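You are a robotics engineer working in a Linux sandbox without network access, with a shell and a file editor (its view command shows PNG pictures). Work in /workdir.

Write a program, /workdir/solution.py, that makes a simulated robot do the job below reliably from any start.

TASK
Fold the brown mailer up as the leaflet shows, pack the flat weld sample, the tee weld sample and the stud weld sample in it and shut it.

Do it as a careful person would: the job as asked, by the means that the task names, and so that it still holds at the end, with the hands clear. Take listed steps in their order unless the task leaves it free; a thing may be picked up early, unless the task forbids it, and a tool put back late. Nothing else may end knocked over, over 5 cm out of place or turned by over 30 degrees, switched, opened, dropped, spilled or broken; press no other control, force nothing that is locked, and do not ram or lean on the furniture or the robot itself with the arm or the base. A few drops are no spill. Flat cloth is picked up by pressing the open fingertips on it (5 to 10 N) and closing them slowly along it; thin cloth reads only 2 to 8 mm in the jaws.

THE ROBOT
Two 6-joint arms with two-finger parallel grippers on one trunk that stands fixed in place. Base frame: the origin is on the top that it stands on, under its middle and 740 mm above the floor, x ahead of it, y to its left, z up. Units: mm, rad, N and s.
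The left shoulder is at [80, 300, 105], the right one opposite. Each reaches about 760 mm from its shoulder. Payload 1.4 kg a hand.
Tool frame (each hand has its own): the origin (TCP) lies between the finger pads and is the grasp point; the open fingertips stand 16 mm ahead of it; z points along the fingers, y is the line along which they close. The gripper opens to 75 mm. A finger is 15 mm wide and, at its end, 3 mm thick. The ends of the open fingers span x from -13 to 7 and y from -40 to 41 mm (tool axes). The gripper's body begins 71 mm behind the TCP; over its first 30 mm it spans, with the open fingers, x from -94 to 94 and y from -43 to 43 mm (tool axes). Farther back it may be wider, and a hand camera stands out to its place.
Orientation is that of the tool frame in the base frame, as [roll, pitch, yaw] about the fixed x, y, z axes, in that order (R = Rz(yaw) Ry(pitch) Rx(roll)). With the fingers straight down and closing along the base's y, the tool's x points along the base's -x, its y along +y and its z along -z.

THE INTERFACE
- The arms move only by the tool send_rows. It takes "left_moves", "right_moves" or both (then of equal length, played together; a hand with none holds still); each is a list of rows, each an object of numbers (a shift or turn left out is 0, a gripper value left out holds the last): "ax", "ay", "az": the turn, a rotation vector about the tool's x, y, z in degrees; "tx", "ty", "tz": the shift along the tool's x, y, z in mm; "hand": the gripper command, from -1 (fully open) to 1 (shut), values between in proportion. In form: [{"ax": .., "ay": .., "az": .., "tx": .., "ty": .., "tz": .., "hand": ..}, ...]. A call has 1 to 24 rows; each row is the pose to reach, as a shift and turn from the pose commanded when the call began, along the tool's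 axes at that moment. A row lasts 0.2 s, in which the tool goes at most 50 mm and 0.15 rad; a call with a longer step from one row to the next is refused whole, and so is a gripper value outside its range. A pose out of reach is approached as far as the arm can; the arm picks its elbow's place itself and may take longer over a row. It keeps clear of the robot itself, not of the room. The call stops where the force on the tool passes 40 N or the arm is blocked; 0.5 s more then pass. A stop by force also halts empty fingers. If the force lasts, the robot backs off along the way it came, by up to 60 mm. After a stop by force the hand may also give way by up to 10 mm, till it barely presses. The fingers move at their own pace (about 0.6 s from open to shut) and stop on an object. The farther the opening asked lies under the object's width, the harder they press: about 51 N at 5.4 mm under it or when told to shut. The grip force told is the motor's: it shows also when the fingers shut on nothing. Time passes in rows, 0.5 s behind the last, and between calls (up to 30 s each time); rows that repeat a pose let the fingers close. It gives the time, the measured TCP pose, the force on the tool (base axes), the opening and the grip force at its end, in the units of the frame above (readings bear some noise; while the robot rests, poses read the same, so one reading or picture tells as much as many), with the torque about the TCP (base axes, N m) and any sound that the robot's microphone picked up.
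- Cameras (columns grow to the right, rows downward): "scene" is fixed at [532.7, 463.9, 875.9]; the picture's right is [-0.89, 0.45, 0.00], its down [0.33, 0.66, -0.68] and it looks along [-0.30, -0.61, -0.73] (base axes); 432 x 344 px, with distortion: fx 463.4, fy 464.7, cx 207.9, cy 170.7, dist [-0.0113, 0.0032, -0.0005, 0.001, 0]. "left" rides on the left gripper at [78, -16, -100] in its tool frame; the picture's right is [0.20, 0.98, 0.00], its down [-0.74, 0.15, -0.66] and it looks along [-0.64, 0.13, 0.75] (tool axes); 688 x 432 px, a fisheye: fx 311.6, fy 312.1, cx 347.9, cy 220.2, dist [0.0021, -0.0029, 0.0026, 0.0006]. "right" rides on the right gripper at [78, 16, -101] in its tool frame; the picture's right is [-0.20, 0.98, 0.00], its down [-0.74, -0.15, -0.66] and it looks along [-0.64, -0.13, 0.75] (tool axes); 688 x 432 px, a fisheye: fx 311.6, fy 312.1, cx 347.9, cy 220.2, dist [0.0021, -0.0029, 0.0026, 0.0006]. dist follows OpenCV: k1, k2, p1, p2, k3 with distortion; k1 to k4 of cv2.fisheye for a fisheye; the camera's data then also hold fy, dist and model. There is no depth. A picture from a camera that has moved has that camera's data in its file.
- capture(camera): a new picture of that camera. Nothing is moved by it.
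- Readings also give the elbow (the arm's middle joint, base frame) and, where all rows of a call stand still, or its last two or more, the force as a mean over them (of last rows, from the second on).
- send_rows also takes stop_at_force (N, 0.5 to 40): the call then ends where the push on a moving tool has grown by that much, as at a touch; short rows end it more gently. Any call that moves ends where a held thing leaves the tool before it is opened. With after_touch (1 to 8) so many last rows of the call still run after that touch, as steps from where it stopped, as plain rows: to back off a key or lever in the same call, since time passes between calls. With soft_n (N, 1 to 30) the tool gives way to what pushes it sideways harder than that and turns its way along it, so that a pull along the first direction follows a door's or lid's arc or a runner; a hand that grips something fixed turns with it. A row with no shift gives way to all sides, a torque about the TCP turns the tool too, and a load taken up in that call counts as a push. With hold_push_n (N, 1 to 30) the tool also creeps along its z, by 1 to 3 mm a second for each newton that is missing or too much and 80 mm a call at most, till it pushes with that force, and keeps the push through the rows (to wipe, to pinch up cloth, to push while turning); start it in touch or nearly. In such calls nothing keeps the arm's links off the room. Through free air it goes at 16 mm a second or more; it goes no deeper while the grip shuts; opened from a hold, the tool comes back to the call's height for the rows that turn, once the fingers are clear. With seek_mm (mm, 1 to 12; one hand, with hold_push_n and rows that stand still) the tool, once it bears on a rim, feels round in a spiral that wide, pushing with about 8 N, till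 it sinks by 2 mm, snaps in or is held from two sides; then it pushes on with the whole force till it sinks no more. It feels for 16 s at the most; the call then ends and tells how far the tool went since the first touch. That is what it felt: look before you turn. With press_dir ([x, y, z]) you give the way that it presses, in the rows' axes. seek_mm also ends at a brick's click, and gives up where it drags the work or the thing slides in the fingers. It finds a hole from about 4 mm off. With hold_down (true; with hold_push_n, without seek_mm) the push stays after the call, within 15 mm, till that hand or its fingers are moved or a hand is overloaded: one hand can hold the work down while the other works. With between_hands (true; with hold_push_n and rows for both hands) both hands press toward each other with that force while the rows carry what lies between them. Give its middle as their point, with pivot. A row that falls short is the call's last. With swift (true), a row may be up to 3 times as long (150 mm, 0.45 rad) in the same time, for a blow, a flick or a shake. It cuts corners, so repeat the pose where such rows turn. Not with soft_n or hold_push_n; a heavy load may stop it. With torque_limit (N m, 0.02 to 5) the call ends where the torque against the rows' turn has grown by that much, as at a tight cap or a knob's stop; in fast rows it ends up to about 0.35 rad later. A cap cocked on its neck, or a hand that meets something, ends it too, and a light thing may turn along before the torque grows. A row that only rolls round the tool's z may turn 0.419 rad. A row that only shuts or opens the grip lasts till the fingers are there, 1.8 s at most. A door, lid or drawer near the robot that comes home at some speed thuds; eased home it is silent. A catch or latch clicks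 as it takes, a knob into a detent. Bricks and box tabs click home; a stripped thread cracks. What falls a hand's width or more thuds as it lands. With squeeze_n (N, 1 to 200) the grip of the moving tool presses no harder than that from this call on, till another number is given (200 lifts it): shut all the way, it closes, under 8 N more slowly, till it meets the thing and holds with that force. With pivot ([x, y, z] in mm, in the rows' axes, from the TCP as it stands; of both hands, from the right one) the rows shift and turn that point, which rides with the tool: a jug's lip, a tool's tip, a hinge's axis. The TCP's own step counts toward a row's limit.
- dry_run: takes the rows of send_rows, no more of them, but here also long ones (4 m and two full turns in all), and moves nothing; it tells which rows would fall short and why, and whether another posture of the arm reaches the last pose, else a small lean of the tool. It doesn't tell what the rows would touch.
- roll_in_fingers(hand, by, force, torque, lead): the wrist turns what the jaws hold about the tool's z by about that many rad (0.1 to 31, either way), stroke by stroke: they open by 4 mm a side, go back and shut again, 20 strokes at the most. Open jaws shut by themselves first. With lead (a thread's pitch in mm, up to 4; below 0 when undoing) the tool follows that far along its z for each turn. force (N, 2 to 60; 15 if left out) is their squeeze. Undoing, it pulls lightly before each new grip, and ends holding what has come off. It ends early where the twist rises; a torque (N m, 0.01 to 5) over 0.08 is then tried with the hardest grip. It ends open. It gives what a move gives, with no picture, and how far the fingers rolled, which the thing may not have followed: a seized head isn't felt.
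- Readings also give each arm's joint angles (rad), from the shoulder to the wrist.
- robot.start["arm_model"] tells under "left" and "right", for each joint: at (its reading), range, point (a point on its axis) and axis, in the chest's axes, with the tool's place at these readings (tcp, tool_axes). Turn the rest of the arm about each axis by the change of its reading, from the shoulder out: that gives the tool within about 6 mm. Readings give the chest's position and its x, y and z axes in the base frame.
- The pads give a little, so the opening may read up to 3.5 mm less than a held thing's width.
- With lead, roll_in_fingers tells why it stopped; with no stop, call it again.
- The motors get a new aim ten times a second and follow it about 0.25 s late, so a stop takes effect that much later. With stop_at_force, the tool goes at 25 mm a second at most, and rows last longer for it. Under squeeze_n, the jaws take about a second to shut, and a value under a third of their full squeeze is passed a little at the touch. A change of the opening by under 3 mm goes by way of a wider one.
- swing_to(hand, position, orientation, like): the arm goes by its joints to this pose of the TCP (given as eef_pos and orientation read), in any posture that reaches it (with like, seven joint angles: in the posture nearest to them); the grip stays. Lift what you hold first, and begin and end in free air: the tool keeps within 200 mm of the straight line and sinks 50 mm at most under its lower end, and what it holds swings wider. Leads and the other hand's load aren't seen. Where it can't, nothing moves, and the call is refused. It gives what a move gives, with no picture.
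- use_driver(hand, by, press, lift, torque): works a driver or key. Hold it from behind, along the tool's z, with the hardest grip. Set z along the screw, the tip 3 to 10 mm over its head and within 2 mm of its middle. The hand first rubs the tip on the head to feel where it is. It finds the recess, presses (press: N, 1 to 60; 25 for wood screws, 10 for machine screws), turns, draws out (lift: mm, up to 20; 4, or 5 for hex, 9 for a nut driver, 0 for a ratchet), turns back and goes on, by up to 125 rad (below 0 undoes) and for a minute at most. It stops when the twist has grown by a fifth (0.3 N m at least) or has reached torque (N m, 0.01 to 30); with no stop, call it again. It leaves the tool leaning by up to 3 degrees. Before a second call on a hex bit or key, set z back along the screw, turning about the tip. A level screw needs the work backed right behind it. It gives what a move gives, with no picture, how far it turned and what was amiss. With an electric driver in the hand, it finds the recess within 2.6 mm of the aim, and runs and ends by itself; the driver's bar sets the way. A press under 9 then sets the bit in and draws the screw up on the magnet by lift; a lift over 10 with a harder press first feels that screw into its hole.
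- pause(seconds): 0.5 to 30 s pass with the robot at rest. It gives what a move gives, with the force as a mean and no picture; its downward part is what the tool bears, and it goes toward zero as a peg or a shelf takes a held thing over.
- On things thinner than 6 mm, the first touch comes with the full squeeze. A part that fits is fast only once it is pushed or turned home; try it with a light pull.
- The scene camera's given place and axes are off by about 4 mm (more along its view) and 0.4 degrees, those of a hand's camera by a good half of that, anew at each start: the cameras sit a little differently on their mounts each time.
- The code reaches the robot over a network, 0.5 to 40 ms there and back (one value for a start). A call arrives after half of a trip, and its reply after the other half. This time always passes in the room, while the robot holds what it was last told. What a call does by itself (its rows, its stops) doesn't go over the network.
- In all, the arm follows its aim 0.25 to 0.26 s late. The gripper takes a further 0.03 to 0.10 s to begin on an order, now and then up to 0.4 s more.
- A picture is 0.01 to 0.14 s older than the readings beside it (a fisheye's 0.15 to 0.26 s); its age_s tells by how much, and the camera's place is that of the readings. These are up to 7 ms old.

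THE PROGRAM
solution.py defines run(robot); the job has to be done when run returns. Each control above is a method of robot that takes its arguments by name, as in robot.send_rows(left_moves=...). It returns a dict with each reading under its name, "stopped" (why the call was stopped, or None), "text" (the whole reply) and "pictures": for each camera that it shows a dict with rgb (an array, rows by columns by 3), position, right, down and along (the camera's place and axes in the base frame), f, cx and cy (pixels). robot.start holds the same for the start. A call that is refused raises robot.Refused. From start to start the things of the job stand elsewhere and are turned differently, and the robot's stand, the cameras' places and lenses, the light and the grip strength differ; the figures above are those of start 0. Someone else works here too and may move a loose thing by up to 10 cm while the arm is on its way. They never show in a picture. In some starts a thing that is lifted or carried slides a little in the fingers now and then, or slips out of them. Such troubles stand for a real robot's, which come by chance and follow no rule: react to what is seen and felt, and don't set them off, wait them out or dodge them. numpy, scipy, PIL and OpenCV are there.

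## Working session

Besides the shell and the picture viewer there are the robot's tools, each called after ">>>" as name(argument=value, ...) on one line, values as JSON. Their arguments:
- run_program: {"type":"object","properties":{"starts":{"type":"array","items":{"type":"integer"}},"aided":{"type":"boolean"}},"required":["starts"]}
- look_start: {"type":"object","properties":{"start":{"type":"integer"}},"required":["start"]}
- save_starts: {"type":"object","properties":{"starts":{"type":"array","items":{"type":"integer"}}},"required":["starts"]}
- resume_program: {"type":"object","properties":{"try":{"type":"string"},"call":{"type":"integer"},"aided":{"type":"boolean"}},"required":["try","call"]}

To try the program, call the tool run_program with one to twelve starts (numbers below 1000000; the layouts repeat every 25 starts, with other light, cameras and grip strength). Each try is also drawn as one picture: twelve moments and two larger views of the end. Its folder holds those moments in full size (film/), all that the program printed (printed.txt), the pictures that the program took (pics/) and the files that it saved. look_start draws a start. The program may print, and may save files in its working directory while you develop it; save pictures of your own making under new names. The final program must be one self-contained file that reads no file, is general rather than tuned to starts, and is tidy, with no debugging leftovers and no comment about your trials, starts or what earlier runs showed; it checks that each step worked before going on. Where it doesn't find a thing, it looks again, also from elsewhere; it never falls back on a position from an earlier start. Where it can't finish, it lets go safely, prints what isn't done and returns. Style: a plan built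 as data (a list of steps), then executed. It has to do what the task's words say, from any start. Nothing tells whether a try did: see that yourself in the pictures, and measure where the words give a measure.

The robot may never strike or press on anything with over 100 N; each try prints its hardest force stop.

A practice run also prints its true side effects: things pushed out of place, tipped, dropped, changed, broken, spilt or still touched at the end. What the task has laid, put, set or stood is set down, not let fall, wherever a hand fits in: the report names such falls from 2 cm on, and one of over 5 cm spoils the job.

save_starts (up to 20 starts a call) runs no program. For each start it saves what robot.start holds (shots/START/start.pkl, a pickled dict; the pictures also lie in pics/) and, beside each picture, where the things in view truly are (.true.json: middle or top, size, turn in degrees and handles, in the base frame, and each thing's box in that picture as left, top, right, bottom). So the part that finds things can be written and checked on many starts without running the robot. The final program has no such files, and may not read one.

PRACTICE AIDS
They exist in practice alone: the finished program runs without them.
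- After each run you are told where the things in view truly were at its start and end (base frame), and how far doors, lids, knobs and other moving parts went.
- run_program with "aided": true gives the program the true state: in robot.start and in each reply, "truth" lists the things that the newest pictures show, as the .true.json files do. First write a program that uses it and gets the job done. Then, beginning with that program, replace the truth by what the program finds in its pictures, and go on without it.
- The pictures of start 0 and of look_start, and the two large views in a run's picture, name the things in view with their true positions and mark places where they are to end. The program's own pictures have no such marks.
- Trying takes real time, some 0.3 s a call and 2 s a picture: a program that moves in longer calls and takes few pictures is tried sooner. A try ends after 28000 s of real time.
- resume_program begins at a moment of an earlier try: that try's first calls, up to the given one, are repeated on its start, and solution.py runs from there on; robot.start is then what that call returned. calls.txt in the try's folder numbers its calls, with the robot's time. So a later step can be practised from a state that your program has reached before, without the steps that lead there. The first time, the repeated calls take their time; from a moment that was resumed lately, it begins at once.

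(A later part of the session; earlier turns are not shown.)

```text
truly, parts that move: brown mailer right front ear turns from 90 (shut) to 0 (open) degrees: -0 at the start, -26.3 to 152.3 on the way, 89.4 at the end; brown mailer right wall top turns from 90 (shut) to 0 (open) degrees: -0 at the start, -2.8 to 93.1 on the way, 92.9 at the end; brown mailer right inner wall turns from 90 (shut) to 0 (open) degrees: -0 at the start, -0.1 to 109.3 on the way, 86.4 at the end; brown mailer right outer wall turns from 90 (shut) to 0 (open) degrees: -0 at the start, -0.2 to 90.8 on the way, 89.5 at the end; brown mailer front wall turns from 90 (shut) to 0 (open) degrees: 0 at the start, 0 to 147.6 on the way, 88.6 at the end; brown mailer right back ear turns from 90 (shut) to 0 (open) degrees: 0 at the start, 0 to 150.5 on the way, 89.4 at the end; brown mailer back wall turns from 90 (shut) to 0 (open) degrees: -0 at the start, -0.2 to 88.4 on the way, 84.4 at the end; brown mailer tuck flap turns from 90 (shut) to 0 (open) degrees: -0 at the start, -0 to -0 on the way, -0 at the end

start 13: the program ran to its end; ended at 1745 s after 983 calls; force stops 1, the hardest at 40 N; side effects: none; picture: runs/064_start13/film.png
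truly, at the start (base frame, mm): brown mailer middle [207.0, -97.0, 2.0], turned 103.0 degrees; flat weld sample middle [263.0, 112.0, 9.0], turned -64.0 degrees; brown mailer inside top [204.0, -98.0, 3.0], turned 103.0 degrees; tee weld sample middle [363.0, 48.0, 9.0], turned -6.0 degrees; stud weld sample middle [103.0, 72.0, 11.0], turned -91.0 degrees; brown mailer left front ear middle [310.0, -183.0, 2.0], turned to -0.0 degrees (shut 90.0, open 0.0); brown mailer left inner wall middle [249.0, -278.0, 2.0], turned to -0.0 degrees (shut 90.0, open 0.0); brown mailer left wall top middle [242.0, -246.0, 2.0], turned to -0.0 degrees (shut 90.0, open 0.0); brown mailer left outer wall middle [234.0, -213.0, 2.0], turned to -0.0 degrees (shut 90.0, open 0.0); brown mailer front wall middle [287.0, -78.0, 2.0], turned to -0.0 degrees (shut 90.0, open 0.0); brown mailer left back ear middle [153.0, -220.0, 2.0], turned to 0.0 degrees (shut 90.0, open 0.0); brown mailer right front ear middle [262.0, 26.0, 2.0], turned to -0.0 degrees (shut 90.0, open 0.0); brown mailer right inner wall middle [166.0, 84.0, 2.0], turned to -0.0 degrees (shut 90.0, open 0.0); brown mailer back wall middle [127.0, -115.0, 2.0], turned to 0.0 degrees (shut 90.0, open 0.0); brown mailer right wall top middle [173.0, 52.0, 2.0], turned to -0.0 degrees (shut 90.0, open 0.0); brown mailer left lid wing middle [71.0, -230.0, 2.0], turned to 0.0 degrees (shut 90.0, open 0.0)
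truly, at the end (base frame, mm): brown mailer middle [268.0, 16.0, 1.0], turned -66.0 degrees; flat weld sample middle [295.0, 12.0, 12.0], turned 113.0 degrees; tee weld sample middle [237.0, 43.0, 12.0], turned 23.0 degrees; stud weld sample middle [258.0, -9.0, 13.0], turned 112.0 degrees; brown mailer left back ear middle [263.0, 107.0, 33.0], turned to 89.4 degrees (shut 90.0, open 0.0); brown mailer left wall top middle [233.0, 93.0, 63.0], turned to 89.4 degrees (shut 90.0, open 0.0); brown mailer left lid wing middle [243.0, 88.0, 46.0], turned to 92.3 degrees (shut 90.0, open 0.0); brown mailer left outer wall middle [232.0, 96.0, 32.0], turned to 89.5 degrees (shut 90.0, open 0.0); brown mailer right wall top middle [303.0, -62.0, 63.0], turned to 89.1 degrees (shut 90.0, open 0.0); brown mailer right outer wall middle [304.0, -65.0, 32.0], turned to 89.5 degrees (shut 90.0, open 0.0); brown mailer right inner wall middle [301.0, -59.0, 33.0], turned to 90.3 degrees (shut 90.0, open 0.0); brown mailer back wall middle [318.0, 38.0, 32.0], turned to 83.2 degrees (shut 90.0, open 0.0); brown mailer lid middle [276.0, 19.0, 68.0], turned to 90.2 degrees (shut 90.0, open 0.0); brown mailer tuck flap middle [228.0, -2.0, 47.0], turned to 88.3 degrees (shut 90.0, open 0.0); brown mailer front wall middle [221.0, -5.0, 32.0], turned to 91.1 degrees (shut 90.0, open 0.0)
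truly, parts that move: brown mailer left front ear turns from 90 (shut) to 0 (open) degrees: -0 at the start, -27.8 to 153.8 on the way, 89.4 at the end; brown mailer left inner wall turns from 90 (shut) to 0 (open) degrees: -0 at the start, -0.1 to 109.5 on the way, 89.9 at the end; brown mailer left wall top turns from 90 (shut) to 0 (open) degrees: -0 at the start, -2.1 to 94 on the way, 89.4 at the end; brown mailer left outer wall turns from 90 (shut) to 0 (open) degrees: -0 at the start, -0.2 to 90.7 on the way, 89.5 at the end; brown mailer front wall turns from 90 (shut) to 0 (open) degrees: -0 at the start, -0 to 148.3 on the way, 91.1 at the end; brown mailer left back ear turns from 90 (shut) to 0 (open) degrees: 0 at the start, 0 to 150.8 on the way, 89.4 at the end; brown mailer right front ear turns from 90 (shut) to 0 (open) degrees: -0 at the start, -27.8 to 152 on the way, 89.5 at the end; brown mailer right inner wall turns from 90 (shut) to 0 (open) degrees: -0 at the start, -0.1 to 110.7 on the way, 90.3 at the end

start 24: the program ran to its end; ended at 1737 s after 971 calls; force stops 0; side effects: none; picture: runs/064_start24/film.png
truly, at the start (base frame, mm): brown mailer middle [176.0, -69.0, 2.0], turned 77.0 degrees; flat weld sample middle [149.0, 211.0, 9.0], turned 2.0 degrees; brown mailer inside top [172.0, -68.0, 3.0], turned 77.0 degrees; tee weld sample middle [322.0, 87.0, 9.0], turned 166.0 degrees; stud weld sample middle [203.0, 127.0, 13.0], turned 64.0 degrees; brown mailer left front ear middle [230.0, -192.0, 2.0], turned to -0.0 degrees (shut 90.0, open 0.0); brown mailer front wall middle [255.0, -88.0, 2.0], turned to -0.0 degrees (shut 90.0, open 0.0); brown mailer right inner wall middle [219.0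, 111.0, 2.0], turned to 0.0 degrees (shut 90.0, open 0.0); brown mailer left wall top middle [141.0, -218.0, 2.0], turned to -0.0 degrees (shut 90.0, open 0.0); brown mailer left inner wall middle [133.0, -250.0, 2.0], turned to -0.0 degrees (shut 90.0, open 0.0); brown mailer left outer wall middle [148.0, -185.0, 2.0], turned to -0.0 degrees (shut 90.0, open 0.0); brown mailer right wall top middle [211.0, 79.0, 2.0], turned to -0.0 degrees (shut 90.0, open 0.0); brown mailer right front ear middle [279.0, 17.0, 2.0], turned to -0.0 degrees (shut 90.0, open 0.0); brown mailer right outer wall middle [203.0, 46.0, 2.0], turned to -0.0 degrees (shut 90.0, open 0.0); brown mailer left back ear middle [73.0, -155.0, 2.0], turned to 0.0 degrees (shut 90.0, open 0.0); brown mailer back wall middle [96.0, -50.0, 2.0], turned to 0.0 degrees (shut 90.0, open 0.0)
truly, at the end (base frame, mm): brown mailer middle [332.0, 61.0, 1.0], turned -34.0 degrees; stud weld sample middle [303.0, 59.0, 13.0], turned 144.0 degrees; brown mailer left back ear middle [280.0, 135.0, 33.0], turned to 89.5 degrees (shut 90.0, open 0.0); brown mailer left lid wing middle [275.0, 112.0, 88.0], turned to 93.3 degrees (shut 90.0, open 0.0); brown mailer left wall top middle [261.0, 108.0, 63.0], turned to 87.9 degrees (shut 90.0, open 0.0); brown mailer lid middle [348.0, 84.0, 101.0], turned to 44.7 degrees (shut 90.0, open 0.0); brown mailer back wall middle [363.0, 106.0, 32.0], turned to 83.1 degrees (shut 90.0, open 0.0); brown mailer left outer wall middle [259.0, 110.0, 32.0], turned to 89.5 degrees (shut 90.0, open 0.0); brown mailer tuck flap middle [317.0, 38.0, 130.0], turned to 75.1 degrees (shut 90.0, open 0.0); brown mailer front wall middle [303.0, 18.0, 32.0], turned to 91.1 degrees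 (shut 90.0, open 0.0); brown mailer right wall top middle [402.0, 13.0, 63.0], turned to 88.5 degrees (shut 90.0, open 0.0); brown mailer right inner wall middle [399.0, 15.0, 33.0], turned to 90.8 degrees (shut 90.0, open 0.0); brown mailer right front ear middle [386.0, -11.0, 30.0], turned to 89.5 degrees (shut 90.0, open 0.0); brown mailer right outer wall middle [405.0, 11.0, 32.0], turned to 89.5 degrees (shut 90.0, open 0.0)
truly, parts that move: brown mailer left front ear turns from 90 (shut) to 0 (open) degrees: -0 at the start, -8.6 to 153.7 on the way, 89.4 at the end; brown mailer front wall turns from 90 (shut) to 0 (open) degrees: -0 at the start, -0 to 140.6 on the way, 91.1 at the end; brown mailer right inner wall turns from 90 (shut) to 0 (open) degrees: 0 at the start, 0 to 109.6 on the way, 90.8 at the end; brown mailer left wall top turns from 90 (shut) to 0 (open) degrees: -0 at the start, -3.1 to 91.6 on the way, 87.9 at the end; brown mailer left inner wall turns from 90 (shut) to 0 (open) degrees: -0 at the start, -0 to 109.5 on the way, 91.4 at the end; brown mailer left outer wall turns from 90 (shut) to 0 (open) degrees: -0 at the start, -0.4 to 90.7 on the way, 89.5 at the end; brown mailer right wall top turns from 90 (shut) to 0 (open) degrees: -0 at the start, -2.6 to 91.3 on the way, 88.5 at the end; brown mailer right front ear turns from 90 (shut) to 0 (open) degrees: -0 at the start, -8.6 to 151.6 on the way, 89.5 at the end

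start 15: the program ran to its end; ended at 1910 s after 1008 calls; force stops 0; side effects: none; picture: runs/064_start15/film.png
truly, at the start (base frame, mm): brown mailer middle [292.0, 229.0, 2.0], turned 105.0 degrees; flat weld sample middle [313.0, 585.0, 9.0], turned 17.0 degrees; brown mailer inside top [288.0, 228.0, 3.0], turned 105.0 degrees; tee weld sample middle [203.0, 625.0, 9.0], turned -74.0 degrees; stud weld sample middle [-4.0, 506.0, 11.0], turned -16.0 degrees; brown mailer front wall middle [371.0, 251.0, 2.0], turned to 0.0 degrees (shut 90.0, open 0.0); brown mailer right front ear middle [342.0, 354.0, 2.0], turned to -0.0 degrees (shut 90.0, open 0.0); brown mailer right outer wall middle [261.0, 344.0, 2.0], turned to -0.0 degrees (shut 90.0, open 0.0); brown mailer left front ear middle [398.0, 147.0, 2.0], turned to -0.0 degrees (shut 90.0, open 0.0); brown mailer right wall top middle [252.0, 377.0, 2.0], turned to -0.0 degrees (shut 90.0, open 0.0); brown mailer right inner wall middle [243.0, 408.0, 2.0], turned to -0.0 degrees (shut 90.0, open 0.0); brown mailer left outer wall middle [324.0, 114.0, 2.0], turned to -0.0 degrees (shut 90.0, open 0.0); brown mailer back wall middle [213.0, 207.0, 2.0], turned to -0.0 degrees (shut 90.0, open 0.0); brown mailer right back ear middle [186.0, 312.0, 2.0], turned to 0.0 degrees (shut 90.0, open 0.0); brown mailer left wall top middle [333.0, 82.0, 2.0], turned to -0.0 degrees (shut 90.0, open 0.0); brown mailer left back ear middle [243.0, 104.0, 2.0], turned to 0.0 degrees (shut 90.0, open 0.0)
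truly, at the end (base frame, mm): brown mailer middle [223.0, -100.0, 38.0], turned -133.0 degrees; tee weld sample middle [203.0, 625.0, 9.0], turned -74.0 degrees; stud weld sample middle [62.0, 601.0, 11.0], turned 1.0 degrees; brown mailer right lid wing middle [263.0, -273.0, 2.0], turned to 0.5 degrees (shut 90.0, open 0.0); brown mailer tuck flap middle [387.0, -253.0, 2.0], turned to -0.0 degrees (shut 90.0, open 0.0); brown mailer lid middle [331.0, -201.0, 2.0], turned to 0.0 degrees (shut 90.0, open 0.0); brown mailer right back ear middle [210.0, -210.0, 24.0], turned to 77.3 degrees (shut 90.0, open 0.0); brown mailer right inner wall middle [117.0, -239.0, 56.0], turned to 50.6 degrees (shut 90.0, open 0.0); brown mailer back wall middle [272.0, -146.0, 2.0], turned to 44.8 degrees (shut 90.0, open 0.0); brown mailer right outer wall middle [142.0, -187.0, 39.0], turned to 0.6 degrees (shut 90.0, open 0.0); brown mailer right wall top middle [119.0, -212.0, 39.0], turned to 1.1 degrees (shut 90.0, open 0.0); brown mailer left lid wing middle [399.0, -128.0, 2.0], turned to 0.4 degrees (shut 90.0, open 0.0); brown mailer front wall middle [212.0, -89.0, 96.0], turned to 89.5 degrees (shut 90.0, open 0.0); brown mailer left back ear middle [329.0, -83.0, 24.0], turned to 89.8 degrees (shut 90.0, open 0.0); brown mailer left inner wall middle [359.0, -36.0, 94.0], turned to 31.7 degrees (shut 90.0, open 0.0); brown mailer left front ear middle [282.0, -37.0, 79.0], turned to 88.4 degrees (shut 90.0, open 0.0)
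truly, parts that move: brown mailer front wall turns from 90 (shut) to 0 (open) degrees: 0 at the start, 0 to 147.8 on the way, 89.5 at the end; brown mailer right front ear turns from 90 (shut) to 0 (open) degrees: -0 at the start, -27.3 to 151.7 on the way, 86.2 at the end; brown mailer right outer wall turns from 90 (shut) to 0 (open) degrees: -0 at the start, -0.2 to 2.7 on the way, 0.6 at the end; brown mailer left front ear turns from 90 (shut) to 0 (open) degrees: -0 at the start, -27.3 to 152.8 on the way, 88.4 at the end; brown mailer right wall top turns from 90 (shut) to 0 (open) degrees: -0 at the start, -1.2 to 4.2 on the way, 1.1 at the end; brown mailer right inner wall turns from 90 (shut) to 0 (open) degrees: -0 at the start, -0.1 to 96.2 on the way, 50.6 at the end; brown mailer left outer wall turns from 90 (shut) to 0 (open) degrees: -0 at the start, -0.4 to 91.1 on the way, 47.3 at the end; brown mailer back wall turns from 90 (shut) to 0 (open) degrees: -0 at the start, -0.2 to 86.5 on the way, 44.8 at the end

start 16: the program ran to its end; ended at 1559 s after 888 calls; force stops 0; side effects: none; picture: runs/064_start16/film.png
truly, at the start (base frame, mm): brown mailer middle [191.0, -135.0, 2.0], turned 114.0 degrees; flat weld sample middle [260.0, 54.0, 9.0], turned -172.0 degrees; brown mailer inside top [187.0, -136.0, 3.0], turned 114.0 degrees; tee weld sample middle [184.0, 138.0, 9.0], turned -36.0 degrees; stud weld sample middle [90.0, 70.0, 12.0], turned -135.0 degrees; brown mailer left inner wall middle [267.0, -304.0, 2.0], turned to -0.0 degrees (shut 90.0, open 0.0); brown mailer left front ear middle [309.0, -199.0, 2.0], turned to -0.0 degrees (shut 90.0, open 0.0); brown mailer left wall top middle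 [254.0, -274.0, 2.0], turned to -0.0 degrees (shut 90.0, open 0.0); brown mailer left outer wall middle [240.0, -243.0, 2.0], turned to 0.0 degrees (shut 90.0, open 0.0); brown mailer front wall middle [266.0, -101.0, 2.0], turned to -0.0 degrees (shut 90.0, open 0.0); brown mailer left back ear middle [162.0, -266.0, 2.0], turned to 0.0 degrees (shut 90.0, open 0.0); brown mailer back wall middle [116.0, -168.0, 2.0], turned to 0.0 degrees (shut 90.0, open 0.0); brown mailer left lid wing middle [84.0, -292.0, 2.0], turned to 0.0 degrees (shut 90.0, open 0.0); brown mailer right front ear middle [220.0, -3.0, 2.0], turned to -0.0 degrees (shut 90.0, open 0.0); brown mailer lid middle [43.0, -201.0, 2.0], turned to 0.0 degrees (shut 90.0, open 0.0); brown mailer right outer wall middle [142.0, -26.0, 2.0], turned to -0.0 degrees (shut 90.0, open 0.0)
truly, at the end (base frame, mm): brown mailer middle [243.0, -4.0, 1.0], turned -73.0 degrees; flat weld sample middle [274.0, -5.0, 12.0], turned 107.0 degrees; brown mailer inside top [246.0, -3.0, 3.0], turned -73.0 degrees; tee weld sample middle [239.0, -45.0, 12.0], turned -164.0 degrees; stud weld sample middle [222.0, 11.0, 13.0], turned 107.0 degrees; brown mailer right wall top middle [267.0, -86.0, 63.0], turned to 88.6 degrees (shut 90.0, open 0.0); brown mailer right outer wall middle [268.0, -89.0, 32.0], turned to 89.5 degrees (shut 90.0, open 0.0); brown mailer right inner wall middle [266.0, -82.0, 33.0], turned to 90.7 degrees (shut 90.0, open 0.0); brown mailer left back ear middle [246.0, 86.0, 31.0], turned to 89.4 degrees (shut 90.0, open 0.0); brown mailer left wall top middle [218.0, 77.0, 63.0], turned to 87.8 degrees (shut 90.0, open 0.0); brown mailer left outer wall middle [217.0, 81.0, 32.0],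 turned to 89.5 degrees (shut 90.0, open 0.0); brown mailer left lid wing middle [223.0, 69.0, 39.0], turned to 92.4 degrees (shut 90.0, open 0.0); brown mailer left inner wall middle [219.0, 74.0, 33.0], turned to 91.6 degrees (shut 90.0, open 0.0); brown mailer back wall middle [292.0, 11.0, 32.0], turned to 88.9 degrees (shut 90.0, open 0.0); brown mailer lid middle [245.0, -3.0, 61.0], turned to 92.2 degrees (shut 90.0, open 0.0); brown mailer tuck flap middle [197.0, -18.0, 34.0], turned to 87.2 degrees (shut 90.0, open 0.0)
truly, parts that move: brown mailer left inner wall turns from 90 (shut) to 0 (open) degrees: -0 at the start, -0 to 109.2 on the way, 91.6 at the end; brown mailer left front ear turns from 90 (shut) to 0 (open) degrees: -0 at the start, -5.7 to 152.6 on the way, 89.4 at the end; brown mailer left wall top turns from 90 (shut) to 0 (open) degrees: -0 at the start, -2.7 to 91 on the way, 87.8 at the end; brown mailer left outer wall turns from 90 (shut) to 0 (open) degrees: 0 at the start, -0.2 to 91 on the way, 89.5 at the end; brown mailer front wall turns from 90 (shut) to 0 (open) degrees: -0 at the start, -0 to 138.8 on the way, 89.1 at the end; brown mailer left back ear turns from 90 (shut) to 0 (open) degrees: 0 at the start, 0 to 150.8 on the way, 89.4 at the end; brown mailer back wall turns from 90 (shut) to 0 (open) degrees: 0 at the start, -0.2 to 91.3 on the way, 88.9 at the end; brown mailer left lid wing turns from 90 (shut) to 0 (open) degrees: 0 at the start, 0 to 162.3 on the way, 92.4 at the end

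start 19: the program ran to its end; ended at 1464 s after 824 calls; force stops 0; side effects: none; picture: runs/064_start19/film.png
truly, at the start (base frame, mm): brown mailer middle [250.0, 147.0, 2.0], turned 122.0 degrees; flat weld sample middle [106.0, 469.0, 9.0], turned 4.0 degrees; brown mailer inside top [247.0, 145.0, 3.0], turned 122.0 degrees; tee weld sample middle [166.0, 587.0, 9.0], turned -103.0 degrees; stud weld sample middle [343.0, 540.0, 11.0], turned -14.0 degrees; brown mailer front wall middle [320.0, 190.0, 2.0], turned to 0.0 degrees (shut 90.0, open 0.0); brown mailer right front ear middle [262.0, 281.0, 2.0], turned to -0.0 degrees (shut 90.0, open 0.0); brown mailer left front ear middle [375.0, 97.0, 2.0], turned to -0.0 degrees (shut 90.0, open 0.0); brown mailer right outer wall middle [188.0, 248.0, 2.0], turned to -0.0 degrees (shut 90.0, open 0.0); brown mailer right wall top middle [170.0, 277.0, 2.0], turned to -0.0 degrees (shut 90.0, open 0.0); brown mailer right inner wall middle [153.0, 305.0, 2.0], turned to -0.0 degrees (shut 90.0, open 0.0); brown mailer left outer wall middle [312.0, 45.0, 2.0], turned to -0.0 degrees (shut 90.0, open 0.0); brown mailer left wall top middle [330.0, 17.0, 2.0], turned to -0.0 degrees (shut 90.0, open 0.0); brown mailer left inner wall middle [347.0, -12.0, 2.0], turned to -0.0 degrees (shut 90.0, open 0.0); brown mailer back wall middle [180.0, 104.0, 2.0], turned to -0.0 degrees (shut 90.0, open 0.0); brown mailer right back ear middle [125.0, 196.0, 2.0], turned to 0.0 degrees (shut 90.0, open 0.0)
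truly, at the end (base frame, mm): brown mailer middle [239.0, -4.0, 1.0], turned -78.0 degrees; flat weld sample middle [262.0, 10.0, 12.0], turned -79.0 degrees; brown mailer inside top [243.0, -4.0, 3.0], turned -78.0 degrees; tee weld sample middle [214.0, 30.0, 12.0], turned 11.0 degrees; stud weld sample middle [226.0, -30.0, 13.0], turned -79.0 degrees; brown mailer right wall top middle [256.0, -88.0, 62.0], turned to 90.2 degrees (shut 90.0, open 0.0); brown mailer right outer wall middle [257.0, -91.0, 32.0], turned to 89.5 degrees (shut 90.0, open 0.0); brown mailer right inner wall middle [255.0, -84.0, 33.0], turned to 89.1 degrees (shut 90.0, open 0.0); brown mailer left back ear middle [251.0, 85.0, 31.0], turned to 89.4 degrees (shut 90.0, open 0.0); brown mailer right lid wing middle [258.0, -78.0, 39.0], turned to 92.4 degrees (shut 90.0, open 0.0); brown mailer left wall top middle [222.0, 79.0, 62.0], turned to 90.4 degrees (shut 90.0, open 0.0); brown mailer left outer wall middle [221.0, 82.0, 32.0], turned to 89.5 degrees (shut 90.0, open 0.0); brown mailer left inner wall middle [223.0, 75.0, 33.0], turned to 88.9 degrees (shut 90.0, open 0.0); brown mailer left lid wing middle [228.0, 71.0, 39.0], turned to 92.8 degrees (shut 90.0, open 0.0); brown mailer back wall middle [290.0, 6.0, 32.0], turned to 88.3 degrees (shut 90.0, open 0.0); brown mailer lid middle [242.0, -4.0, 61.0], turned to 93.4 degrees (shut 90.0, open 0.0)
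truly, parts that move: brown mailer front wall turns from 90 (shut) to 0 (open) degrees: 0 at the start, 0 to 147.5 on the way, 88.9 at the end; brown mailer right front ear turns from 90 (shut) to 0 (open) degrees: -0 at the start, -26.4 to 152.2 on the way, 89.4 at the end; brown mailer left front ear turns from 90 (shut) to 0 (open) degrees: -0 at the start, -26.4 to 152.7 on the way, 89.4 at the end; brown mailer right outer wall turns from 90 (shut) to 0 (open) degrees: -0 at the start, -0.2 to 90.7 on the way, 89.5 at the end; brown mailer right wall top turns from 90 (shut) to 0 (open) degrees: -0 at the start, -2.9 to 93 on the way, 90.2 at the end; brown mailer right inner wall turns from 90 (shut) to 0 (open) degrees: -0 at the start, -0.1 to 109.7 on the way, 89.1 at the end; brown mailer left outer wall turns from 90 (shut) to 0 (open) degrees: -0 at the start, -0.2 to 90.5 on the way, 89.5 at the end; brown mailer left wall top turns from 90 (shut) to 0 (open) degrees: -0 at the start, -3.1 to 94.1 on the way, 90.4 at the end

start 20: the program ran to its end; ended at 1649 s after 923 calls; force stops 1, the hardest at 40 N; side effects: none; picture: runs/064_start20/film.png
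truly, at the start (base frame, mm): brown mailer middle [231.0, 130.0, 2.0], turned 101.0 degrees; flat weld sample middle [166.0, 580.0, 9.0], turned -56.0 degrees; brown mailer inside top [227.0, 129.0, 3.0], turned 101.0 degrees; tee weld sample middle [175.0, 396.0, 9.0], turned 16.0 degrees; stud weld sample middle [46.0, 571.0, 11.0], turned -84.0 degrees; brown mailer right front ear middle [289.0, 251.0, 2.0], turned to -0.0 degrees (shut 90.0, open 0.0); brown mailer front wall middle [311.0, 146.0, 2.0], turned to 0.0 degrees (shut 90.0, open 0.0); brown mailer right outer wall middle [207.0, 247.0, 2.0], turned to -0.0 degrees (shut 90.0, open 0.0); brown mailer right wall top middle [201.0, 280.0, 2.0], turned to -0.0 degrees (shut 90.0, open 0.0); brown mailer right inner wall middle [194.0, 312.0, 2.0], turned to -0.0 degrees (shut 90.0, open 0.0); brown mailer left front ear middle [331.0, 41.0, 2.0], turned to -0.0 degrees (shut 90.0, open 0.0); brown mailer left inner wall middle [268.0, -52.0, 2.0], turned to -0.0 degrees (shut 90.0, open 0.0); brown mailer right back ear middle [131.0, 219.0, 2.0], turned to 0.0 degrees (shut 90.0, open 0.0); brown mailer back wall middle [151.0, 114.0, 2.0], turned to -0.0 degrees (shut 90.0, open 0.0); brown mailer left wall top middle [261.0, -20.0, 2.0], turned to -0.0 degrees (shut 90.0, open 0.0); brown mailer left outer wall middle [255.0, 13.0, 2.0], turned to -0.0 degrees (shut 90.0, open 0.0)
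truly, at the end (base frame, mm): brown mailer middle [298.0, 44.0, 1.0], turned -40.0 degrees; brown mailer left back ear middle [253.0, 124.0, 33.0], turned to 89.4 degrees (shut 90.0, open 0.0); brown mailer left wall top middle [233.0, 99.0, 62.0], turned to 89.8 degrees (shut 90.0, open 0.0); brown mailer left lid wing middle [242.0, 98.0, 46.0], turned to 89.3 degrees (shut 90.0, open 0.0); brown mailer back wall middle [333.0, 86.0, 32.0], turned to 84.5 degrees (shut 90.0, open 0.0); brown mailer left outer wall middle [230.0, 102.0, 32.0], turned to 89.5 degrees (shut 90.0, open 0.0); brown mailer left inner wall middle [236.0, 97.0, 33.0], turned to 89.5 degrees (shut 90.0, open 0.0); brown mailer lid middle [303.0, 50.0, 68.0], turned to 88.7 degrees (shut 90.0, open 0.0); brown mailer right front ear middle [344.0, -32.0, 30.0], turned to 89.5 degrees (shut 90.0, open 0.0); brown mailer right wall top middle [363.0, -11.0, 62.0], turned to 89.7 degrees (shut 90.0, open 0.0); brown mailer right outer wall middle [365.0, -13.0, 32.0], turned to 89.5 degrees (shut 90.0, open 0.0); brown mailer tuck flap middle [269.0, 10.0, 47.0], turned to 89.8 degrees (shut 90.0, open 0.0); brown mailer right lid wing middle [358.0, -1.0, 46.0], turned to 94.2 degrees (shut 90.0, open 0.0); brown mailer front wall middle [265.0, 5.0, 32.0], turned to 91.0 degrees (shut 90.0, open 0.0)
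truly, parts that move: brown mailer right front ear turns from 90 (shut) to 0 (open) degrees: -0 at the start, -25.1 to 152.4 on the way, 89.5 at the end; brown mailer front wall turns from 90 (shut) to 0 (open) degrees: 0 at the start, 0 to 147.1 on the way, 91 at the end; brown mailer right outer wall turns from 90 (shut) to 0 (open) degrees: -0 at the start, -0.2 to 90.7 on the way, 89.5 at the end; brown mailer right wall top turns from 90 (shut) to 0 (open) degrees: -0 at the start, -2.6 to 92.8 on the way, 89.7 at the end; brown mailer right inner wall turns from 90 (shut) to 0 (open) degrees: -0 at the start, -0 to 110.1 on the way, 89.6 at the end; brown mailer left front ear turns from 90 (shut) to 0 (open) degrees: -0 at the start, -25.1 to 152.3 on the way, 89.4 at the end; brown mailer left inner wall turns from 90 (shut) to 0 (open) degrees: -0 at the start, -0.1 to 109.4 on the way, 89.5 at the end; brown mailer right back ear turns from 90 (shut) to 0 (open) degrees: 0 at the start, 0 to 150.4 on the way, 89.4 at the end

start 21: the program ran to its end; ended at 1633 s after 919 calls; force stops 0; side effects: none; picture: runs/064_start21/film.png
truly, at the start (base frame, mm): brown mailer middle [266.0, -266.0, 2.0], turned 72.0 degrees; flat weld sample middle [243.0, 62.0, 9.0], turned 38.0 degrees; brown mailer inside top [262.0, -265.0, 3.0], turned 72.0 degrees; tee weld sample middle [86.0, 148.0, 9.0], turned -33.0 degrees; stud weld sample middle [7.0, 166.0, 11.0], turned 112.0 degrees; brown mailer front wall middle [344.0, -291.0, 2.0], turned to 0.0 degrees (shut 90.0, open 0.0); brown mailer right front ear middle [376.0, -189.0, 2.0], turned to -0.0 degrees (shut 90.0, open 0.0); brown mailer left front ear middle [310.0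, -393.0, 2.0], turned to -0.0 degrees (shut 90.0, open 0.0); brown mailer right outer wall middle [303.0, -153.0, 2.0], turned to -0.0 degrees (shut 90.0, open 0.0); brown mailer left outer wall middle [229.0, -380.0, 2.0], turned to -0.0 degrees (shut 90.0, open 0.0); brown mailer right wall top middle [313.0, -121.0, 2.0], turned to -0.0 degrees (shut 90.0, open 0.0); brown mailer left wall top middle [219.0, -412.0, 2.0], turned to -0.0 degrees (shut 90.0, open 0.0); brown mailer back wall middle [188.0, -241.0, 2.0], turned to -0.0 degrees (shut 90.0, open 0.0); brown mailer right inner wall middle [323.0, -89.0, 2.0], turned to -0.0 degrees (shut 90.0, open 0.0); brown mailer right back ear middle [223.0, -139.0, 2.0], turned to 0.0 degrees (shut 90.0, open 0.0); brown mailer left inner wall middle [209.0, -443.0, 2.0], turned to -0.0 degrees (shut 90.0, open 0.0)
truly, at the end (base frame, mm): brown mailer middle [226.0, -7.0, 1.0], turned -76.0 degrees; flat weld sample middle [255.0, -16.0, 12.0], turned 100.0 degrees; brown mailer inside top [230.0, -6.0, 3.0], turned -76.0 degrees; tee weld sample middle [213.0, 38.0, 12.0], turned -172.0 degrees; stud weld sample middle [214.0, -30.0, 13.0], turned 100.0 degrees; brown mailer right wall top middle [246.0, -90.0, 62.0], turned to 90.6 degrees (shut 90.0, open 0.0); brown mailer right outer wall middle [247.0, -93.0, 32.0], turned to 89.5 degrees (shut 90.0, open 0.0); brown mailer left lid wing middle [206.0, 87.0, 78.0], turned to -31.0 degrees (shut 90.0, open 0.0); brown mailer right inner wall middle [245.0, -86.0, 33.0], turned to 88.8 degrees (shut 90.0, open 0.0); brown mailer left back ear middle [234.0, 82.0, 31.0], turned to 89.4 degrees (shut 90.0, open 0.0); brown mailer left wall top middle [206.0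, 76.0, 62.0], turned to 95.0 degrees (shut 90.0, open 0.0); brown mailer left outer wall middle [205.0, 79.0, 32.0], turned to 89.6 degrees (shut 90.0, open 0.0); brown mailer left inner wall middle [207.0, 72.0, 32.0], turned to 84.3 degrees (shut 90.0, open 0.0); brown mailer lid middle [228.0, -7.0, 67.0], turned to 85.3 degrees (shut 90.0, open 0.0); brown mailer back wall middle [276.0, 5.0, 32.0], turned to 90.0 degrees (shut 90.0, open 0.0); brown mailer tuck flap middle [179.0, -19.0, 44.0], turned to 93.7 degrees (shut 90.0, open 0.0)
truly, parts that move: brown mailer front wall turns from 90 (shut) to 0 (open) degrees: 0 at the start, 0 to 148.9 on the way, 89.2 at the end; brown mailer right front ear turns from 90 (shut) to 0 (open) degrees: -0 at the start, -29.6 to 152.4 on the way, 89.4 at the end; brown mailer left front ear turns from 90 (shut) to 0 (open) degrees: -0 at the start, -29.6 to 152.3 on the way, 89.4 at the end; brown mailer right outer wall turns from 90 (shut) to 0 (open) degrees: -0 at the start, -0.2 to 91 on the way, 89.5 at the end; brown mailer left outer wall turns from 90 (shut) to 0 (open) degrees: -0 at the start, -0.2 to 90.5 on the way, 89.6 at the end; brown mailer right wall top turns from 90 (shut) to 0 (open) degrees: -0 at the start, -3 to 92.7 on the way, 90.6 at the end; brown mailer left wall top turns from 90 (shut) to 0 (open) degrees: -0 at the start, -2.6 to 95.6 on the way, 95 at the end; brown mailer back wall turns from 90 (shut) to 0 (open) degrees: -0 at the start, -0.2 to 91.3 on the way, 90 at the end

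start 23: the program ran to its end; ended at 1532 s after 876 calls; force stops 0; side effects: none; picture: runs/064_start23/film.png
truly, at the start (base frame, mm): brown mailer middle [299.0, -350.0, 2.0], turned 119.0 degrees; flat weld sample middle [275.0, -51.0, 9.0], turned -91.0 degrees; brown mailer inside top [296.0, -352.0, 3.0], turned 119.0 degrees; tee weld sample middle [220.0, 201.0, 9.0], turned -36.0 degrees; stud weld sample middle [116.0, 14.0, 11.0], turned 154.0 degrees; brown mailer front wall middle [371.0, -311.0, 2.0], turned to 0.0 degrees (shut 90.0, open 0.0); brown mailer left front ear middle [422.0, -405.0, 2.0], turned to -0.0 degrees (shut 90.0, open 0.0); brown mailer right front ear middle [318.0, -217.0, 2.0], turned to -0.0 degrees (shut 90.0, open 0.0); brown mailer left outer wall middle [357.0, -454.0, 2.0], turned to -0.0 degrees (shut 90.0, open 0.0); brown mailer right outer wall middle [242.0, -246.0, 2.0], turned to -0.0 degrees (shut 90.0, open 0.0); brown mailer left wall top middle [373.0, -484.0, 2.0], turned to -0.0 degrees (shut 90.0, open 0.0); brown mailer right wall top middle [226.0, -216.0, 2.0], turned to -0.0 degrees (shut 90.0, open 0.0); brown mailer back wall middle [227.0, -389.0, 2.0], turned to -0.0 degrees (shut 90.0, open 0.0); brown mailer left inner wall middle [389.0, -513.0, 2.0], turned to -0.0 degrees (shut 90.0, open 0.0); brown mailer right inner wall middle [210.0, -187.0, 2.0], turned to -0.0 degrees (shut 90.0, open 0.0); brown mailer left back ear middle [280.0, -483.0, 2.0], turned to 0.0 degrees (shut 90.0, open 0.0)
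truly, at the end (base frame, mm): brown mailer middle [236.0, -5.0, 1.0], turned -76.0 degrees; flat weld sample middle [267.0, -11.0, 12.0], turned -77.0 degrees; brown mailer inside top [240.0, -4.0, 3.0], turned -76.0 degrees; tee weld sample middle [211.0, 33.0, 12.0], turned 15.0 degrees; stud weld sample middle [225.0, -32.0, 13.0], turned 104.0 degrees; brown mailer right wall top middle [257.0, -88.0, 62.0], turned to 90.3 degrees (shut 90.0, open 0.0); brown mailer right outer wall middle [258.0, -91.0, 32.0], turned to 89.5 degrees (shut 90.0, open 0.0); brown mailer right inner wall middle [256.0, -84.0, 33.0], turned to 89.0 degrees (shut 90.0, open 0.0); brown mailer left back ear middle [244.0, 85.0, 31.0], turned to 89.4 degrees (shut 90.0, open 0.0); brown mailer left wall top middle [216.0, 78.0, 62.0], turned to 90.8 degrees (shut 90.0, open 0.0); brown mailer left outer wall middle [215.0, 81.0, 32.0], turned to 89.5 degrees (shut 90.0, open 0.0); brown mailer left inner wall middle [217.0, 74.0, 33.0], turned to 88.5 degrees (shut 90.0, open 0.0); brown mailer left lid wing middle [220.0, 68.0, 40.0], turned to 94.5 degrees (shut 90.0, open 0.0); brown mailer back wall middle [287.0, 8.0, 32.0], turned to 89.1 degrees (shut 90.0, open 0.0); brown mailer lid middle [239.0, -4.0, 63.0], turned to 90.7 degrees (shut 90.0, open 0.0); brown mailer tuck flap middle [190.0, -17.0, 36.0], turned to 88.6 degrees (shut 90.0, open 0.0)
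truly, parts that move: brown mailer front wall turns from 90 (shut) to 0 (open) degrees: 0 at the start, 0 to 146.9 on the way, 88.9 at the end; brown mailer left front ear turns from 90 (shut) to 0 (open) degrees: -0 at the start, -24.5 to 152.9 on the way, 89.4 at the end; brown mailer right front ear turns from 90 (shut) to 0 (open) degrees: -0 at the start, -24.5 to 152.4 on the way, 89.4 at the end; brown mailer left outer wall turns from 90 (shut) to 0 (open) degrees: -0 at the start, -0.2 to 90.5 on the way, 89.5 at the end; brown mailer right outer wall turns from 90 (shut) to 0 (open) degrees: -0 at the start, -0.2 to 90.7 on the way, 89.5 at the end; brown mailer left wall top turns from 90 (shut) to 0 (open) degrees: -0 at the start, -2.4 to 94.7 on the way, 90.8 at the end; brown mailer right wall top turns from 90 (shut) to 0 (open) degrees: -0 at the start, -2.8 to 92.9 on the way, 90.3 at the end; brown mailer back wall turns from 90 (shut) to 0 (open) degrees: -0 at the start, -0.2 to 91.3 on the way, 89.1 at the end

start 7: the program ran to its end; ended at 1461 s after 815 calls; force stops 0; side effects: none; picture: runs/064_start7/film.png
truly, at the start (base frame, mm): brown mailer middle [179.0, 184.0, 2.0], turned 84.0 degrees; flat weld sample middle [72.0, 652.0, 9.0], turned 50.0 degrees; brown mailer inside top [175.0, 185.0, 3.0], turned 84.0 degrees; tee weld sample middle [169.0, 505.0, 9.0], turned -8.0 degrees; stud weld sample middle [65.0, 526.0, 11.0], turned 175.0 degrees; brown mailer right front ear middle [271.0, 282.0, 2.0], turned to -0.0 degrees (shut 90.0, open 0.0); brown mailer front wall middle [260.0, 175.0, 2.0], turned to 0.0 degrees (shut 90.0, open 0.0); brown mailer right outer wall middle [192.0, 303.0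, 2.0], turned to -0.0 degrees (shut 90.0, open 0.0); brown mailer right wall top middle [195.0, 336.0, 2.0], turned to -0.0 degrees (shut 90.0, open 0.0); brown mailer right inner wall middle [199.0, 369.0, 2.0], turned to -0.0 degrees (shut 90.0, open 0.0); brown mailer left front ear middle [247.0, 69.0, 2.0], turned to -0.0 degrees (shut 90.0, open 0.0); brown mailer right back ear middle [110.0, 300.0, 2.0], turned to 0.0 degrees (shut 90.0, open 0.0); brown mailer back wall middle [97.0, 193.0, 2.0], turned to -0.0 degrees (shut 90.0, open 0.0); brown mailer left outer wall middle [166.0, 66.0, 2.0], turned to -0.0 degrees (shut 90.0, open 0.0); brown mailer left wall top middle [162.0, 32.0, 2.0], turned to -0.0 degrees (shut 90.0, open 0.0); brown mailer right lid wing middle [28.0, 301.0, 2.0], turned to 0.0 degrees (shut 90.0, open 0.0)
truly, at the end (base frame, mm): brown mailer middle [230.0, -8.0, 1.0], turned -81.0 degrees; flat weld sample middle [255.0, 9.0, 12.0], turned -80.0 degrees; brown mailer inside top [234.0, -7.0, 3.0], turned -81.0 degrees; tee weld sample middle [207.0, 37.0, 12.0], turned -171.0 degrees; stud weld sample middle [217.0, -29.0, 13.0], turned -80.0 degrees; brown mailer right wall top middle [244.0, -92.0, 62.0], turned to 90.5 degrees (shut 90.0, open 0.0); brown mailer right outer wall middle [244.0, -95.0, 32.0], turned to 89.5 degrees (shut 90.0, open 0.0); brown mailer right inner wall middle [243.0, -88.0, 33.0], turned to 88.8 degrees (shut 90.0, open 0.0); brown mailer right lid wing middle [245.0, -82.0, 39.0], turned to 94.2 degrees (shut 90.0, open 0.0); brown mailer left back ear middle [245.0, 81.0, 31.0], turned to 89.4 degrees (shut 90.0, open 0.0); brown mailer left wall top middle [216.0, 76.0, 62.0], turned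 to 90.3 degrees (shut 90.0, open 0.0); brown mailer left outer wall middle [216.0, 80.0, 32.0], turned to 89.5 degrees (shut 90.0, open 0.0); brown mailer left inner wall middle [217.0, 73.0, 33.0], turned to 89.1 degrees (shut 90.0, open 0.0); brown mailer left lid wing middle [220.0, 68.0, 39.0], turned to 93.0 degrees (shut 90.0, open 0.0); brown mailer lid middle [232.0, -7.0, 61.0], turned to 92.1 degrees (shut 90.0, open 0.0); brown mailer back wall middle [281.0, 1.0, 32.0], turned to 89.2 degrees (shut 90.0, open 0.0)
truly, parts that move: brown mailer right front ear turns from 90 (shut) to 0 (open) degrees: -0 at the start, -27.3 to 152.3 on the way, 89.4 at the end; brown mailer front wall turns from 90 (shut) to 0 (open) degrees: 0 at the start, 0 to 147.9 on the way, 89.3 at the end; brown mailer right outer wall turns from 90 (shut) to 0 (open) degrees: -0 at the start, -0.5 to 90.8 on the way, 89.5 at the end; brown mailer right wall top turns from 90 (shut) to 0 (open) degrees: -0 at the start, -3 to 92.8 on the way, 90.5 at the end; brown mailer right inner wall turns from 90 (shut) to 0 (open) degrees: -0 at the start, -0.1 to 109.8 on the way, 88.8 at the end; brown mailer left front ear turns from 90 (shut) to 0 (open) degrees: -0 at the start, -27.3 to 152.9 on the way, 89.4 at the end; brown mailer right back ear turns from 90 (shut) to 0 (open) degrees: 0 at the start, 0 to 151.2 on the way, 89.4 at the end; brown mailer back wall turns from 90 (shut) to 0 (open) degrees: -0 at the start, -0.2 to 91.3 on the way, 89.2 at the end
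```

```bash
cd /workdir; for s in 2 3 9 13 24 15 16 19 20 21 23 7; do echo "--- $s"; cat runs/064_start$s/printed.txt | cut -c1-200 | grep -v "^==" | head -14; done; cat dev/L
```

```text
--- 2
--- 3
--- 9
--- 13
--- 24
--- 15
--- 16
--- 19
--- 20
--- 21
--- 23
--- 7
#!/bin/bash
# L run start from to [width]
awk -v a=$3 -v b=$4 '{n=($1=="=="?$2:$1)+0; if(n>0)c=n} c>=a&&c<=b' /workdir/runs/$1_start$2/log.txt | sed 's/  */ /g' | grep -vE "^[0-9]+ wait t[0-9]+z[0-9]+$" | cut -c1-${5:-130}
```

```bash
cd /workdir; ls runs/064_start2 | head; for s in 2 3 9 13 24 15 16 19 20 21 23 7; do echo "--- $s"; grep -E "Trying|Working|Not done|heard no|set down|cap" runs/064_start$s/log.txt runs/064_start$s/printed.txt -h | cut -c1-160 | head -12; grep "^==" runs/064_start$s/log.txt | awk '{printf "%s ", $0}' | sed 's/==//g' | cut -c1-10 >/dev/null; done; grep "^==" runs/064_start24/log.txt | cut -c1-100
```

```text
calls.txt
film
film.png
log.txt
marks.pkl
pics
printed.txt
shots.pkl
solution.py
--- 2
Trying to clear the stud sample away: there is no free place for the stud sample.
Trying to clear the stud sample away: there is no free place for the stud sample.
Trying to shut the lid: the lid has sprung open.
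Trying to shut the lid: the lid has sprung open.
    if Dev.clock>Dev.cap: raise SystemError('time cap')
SystemError: time cap
--- 3
Trying to shut the lid: the lid has sprung open.
Trying to shut the lid: the lid has sprung open.
--- 9
Trying to clear the stud sample away: the stud sample isn't in the left hand.
Trying to pack the stud sample: the stud sample isn't in the left hand.
Trying to pack the stud sample: the stud sample isn't where it was seen.
    if Dev.clock>Dev.cap: raise SystemError('time cap')
SystemError: time cap
--- 13
Trying to shut the lid: the lid has sprung open.
Trying to shut the lid: the lid has sprung open.
--- 24
Trying to clear the tee sample away: the tee sample isn't in the right hand.
Trying to shut the lid: the lid has sprung open.
Trying to shut the lid: the lid has sprung open.
Trying to shut the lid: the lid has sprung open.
Trying to shut the lid: the lid has sprung open.
--- 15
The left hand heard no click from its side's tab.
Trying to fold the back wall and one side: the mailer isn't where it was.
Working at a side: the mailer isn't where it was.
Working at a side: the mailer isn't where it was.
Working at a side: the mailer isn't where it was.
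Working at a side: the mailer isn't where it was.
Working at a side: the mailer isn't where it was.
Working at a side: the mailer isn't where it was.
Working at a side: the mailer isn't where it was.
Working at a side: the mailer isn't where it was.
Working at a side: the mailer isn't where it was.
Working at a side: the mailer isn't where it was.
--- 16
The stud sample was set down in the mailer, but the picture doesn't show it clearly.
--- 19
--- 20
Trying to shut the lid: the lid has sprung open.
Trying to shut the lid: the lid has sprung open.
Trying to shut the lid: the lid has sprung open.
--- 21
Trying to fold the tuck flap: the left hand has missed the tuck flap.
--- 23
Trying to clear the stud sample away: the stud sample isn't in the left hand.
--- 7
== 2 0 find the mailer t=1
== 14 1 aim the right hand t=20
== 27 2 aim the left hand t=45
== 52 3 clear the flat sample away t=86
== 90 recovered t=139
== 121 4 clear the tee sample away t=178
== 141 5 clear the stud sample away t=208
== 184 6 raise the front wall t=301
== 184 7 square the front wall t=301
== 230 8 raise the first side's edge t=384
== 262 9 raise the second side's edge t=446
== 329 10 fold the first back ear t=580
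== 379 11 fold the second back ear t=688
== 404 12 fold the first front ear t=741
== 428 13 fold the second front ear t=787
== 544 14 fold the back wall and one side t=965
== 633 15 fold the other side t=1100
== 674 16 pack the flat sample t=1164
== 709 17 pack the tee sample t=1214
== 738 18 pack the stud sample t=1249
== 766 19 fold the tuck flap t=1308
== 795 20 fold the first wing t=1370
== 826 21 fold the second wing t=1433
== 877 recovered t=1537
== 911 recovered t=1607
== 944 recovered t=1677
== 966 GAVE UP 22 t=1728
```

```bash
cd /workdir; dev/L 064 24 824 880 200; echo; grep "^==" runs/064_start19/log.txt | tail -3;  grep "^==" runs/064_start13/log.txt | tail -5
```

```text
== 826 21 fold the second wing t=1433
# route r 30 rows margin 0, 0.6s
830 r 27,-51,90 e -3,-2,1 F 6,-3,-2 w60.1/0 lid=0 
832 look r s158 d 0,0,0 top-:94/89 
837 r 24,-56,40 e -2,2,1 F -4,5,3 w2.5/60 M247,-2,-73 
841 look r s183 d -2,0,-1 top-:94/89 
-- 841 lower_lid
842 r 24,-56,207 e -3,-1,-1 F 1,1,-3 w50.5/0 
844 r 41,65,217 e 2,-2,0 F 0,-1,2 w46.5/0 
846 look r s57 d -2,-1,-1 top-:94/89 
847 r 21,55,151 e 0,-4,2 F 2,6,5 w31.9/0 lid=3 tuck=121 
848 r 20,1,128 e 0,2,2 F 1,5,5 w33.1/8 back=91 lid=24 
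849 r 20,-15,103 e 0,-5,-1 F 2,2,6 w31.9/2 M242,-4,-76 lid=51 tuck=124 
850 r 20,-15,103 e 0,-4,-2 F 2,1,7 w31.8/2 
852 r 20,-15,103 e 1,-3,-2 F 2,-2,5 w31.6/0 
852 r 20,-15,103 e 1,-3,-2 F 2,-2,5 w31.6/0 
853 r 20,-15,103 e 1,-3,-3 F 2,-3,1 w31.6/2 tuck=127 
854 r 20,-25,75 e 1,-2,-3 F 0,2,3 w31.8/2 lid=74 
855 r 20,-25,75 e 1,-1,-3 F 2,-4,5 w31.6/1 
856 r 20,-25,75 e 1,-1,-3 F -1,-4,3 w31.6/1 
857 r 20,-25,75 e 1,1,-1 F -5,0,2 w31.6/1 back=88 top-=88 
858 r 21,-46,93 e 2,24,-1 F 0,-4,-1 w52.4/1 M244,-3,-75 back=84 lid=68 tuck=83 
859 r 21,-46,93 e 3,6,-2 F 0,-2,-2 w52.4/1 back=90 tuck=77 inner-=91 
860 r 21,-46,93 e 1,0,0 F 0,0,1 w52.4/0 lid=70 
-- 860 press_lid
861 r 24,-56,67 e 0,0,3 F 5,-1,14 w64.2/0 M245,0,-76 lid=86 tuck=50 
862 r 24,-56,67 e 1,-1,1 F 6,0,16 w64.2/0 tuck=48 
863 wait tuck=42
864 r 24,-56,75 e -3,-1,3 F 1,0,-2 w64.3/0 lid=82 tuck=60 
865 r 24,-56,165 e -2,5,1 F 1,-2,-3 w64.3/0 lid=53 
867 look r s-104 d -3,-2,0 front:89/91 back:89/91 top-:94/88 
Trying to shut the lid: the lid has sprung open.
TROUBLE recover
869 look s s74 d 0,-1,0 front:89/91 top-:94/88 
873 look l s66 d -1,-1,0 front:89/91 top-:94/88 
877 look r s129 d 0,-1,0 top-:94/88 
== 877 recovered t=1537
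-- 877 lower_lid
878 r 53,-23,155 e -4,2,0 F 3,-4,-3 w75.0/0 
879 r 41,-81,155 e 2,-2,-7 F 1,1,3 w40.9/0 
880 r 41,-81,150 e 1,-1,-4 F 1,2,4 w40.9/0 

== 777 21 fold the second wing t=1370
== 819 22 shut the lid t=1455
== 824 23 take the hands away t=1464
== 829 21 fold the second wing t=1408
== 888 recovered t=1525
== 928 recovered t=1607
== 978 22 shut the lid t=1734
== 983 23 take the hands away t=1745
```

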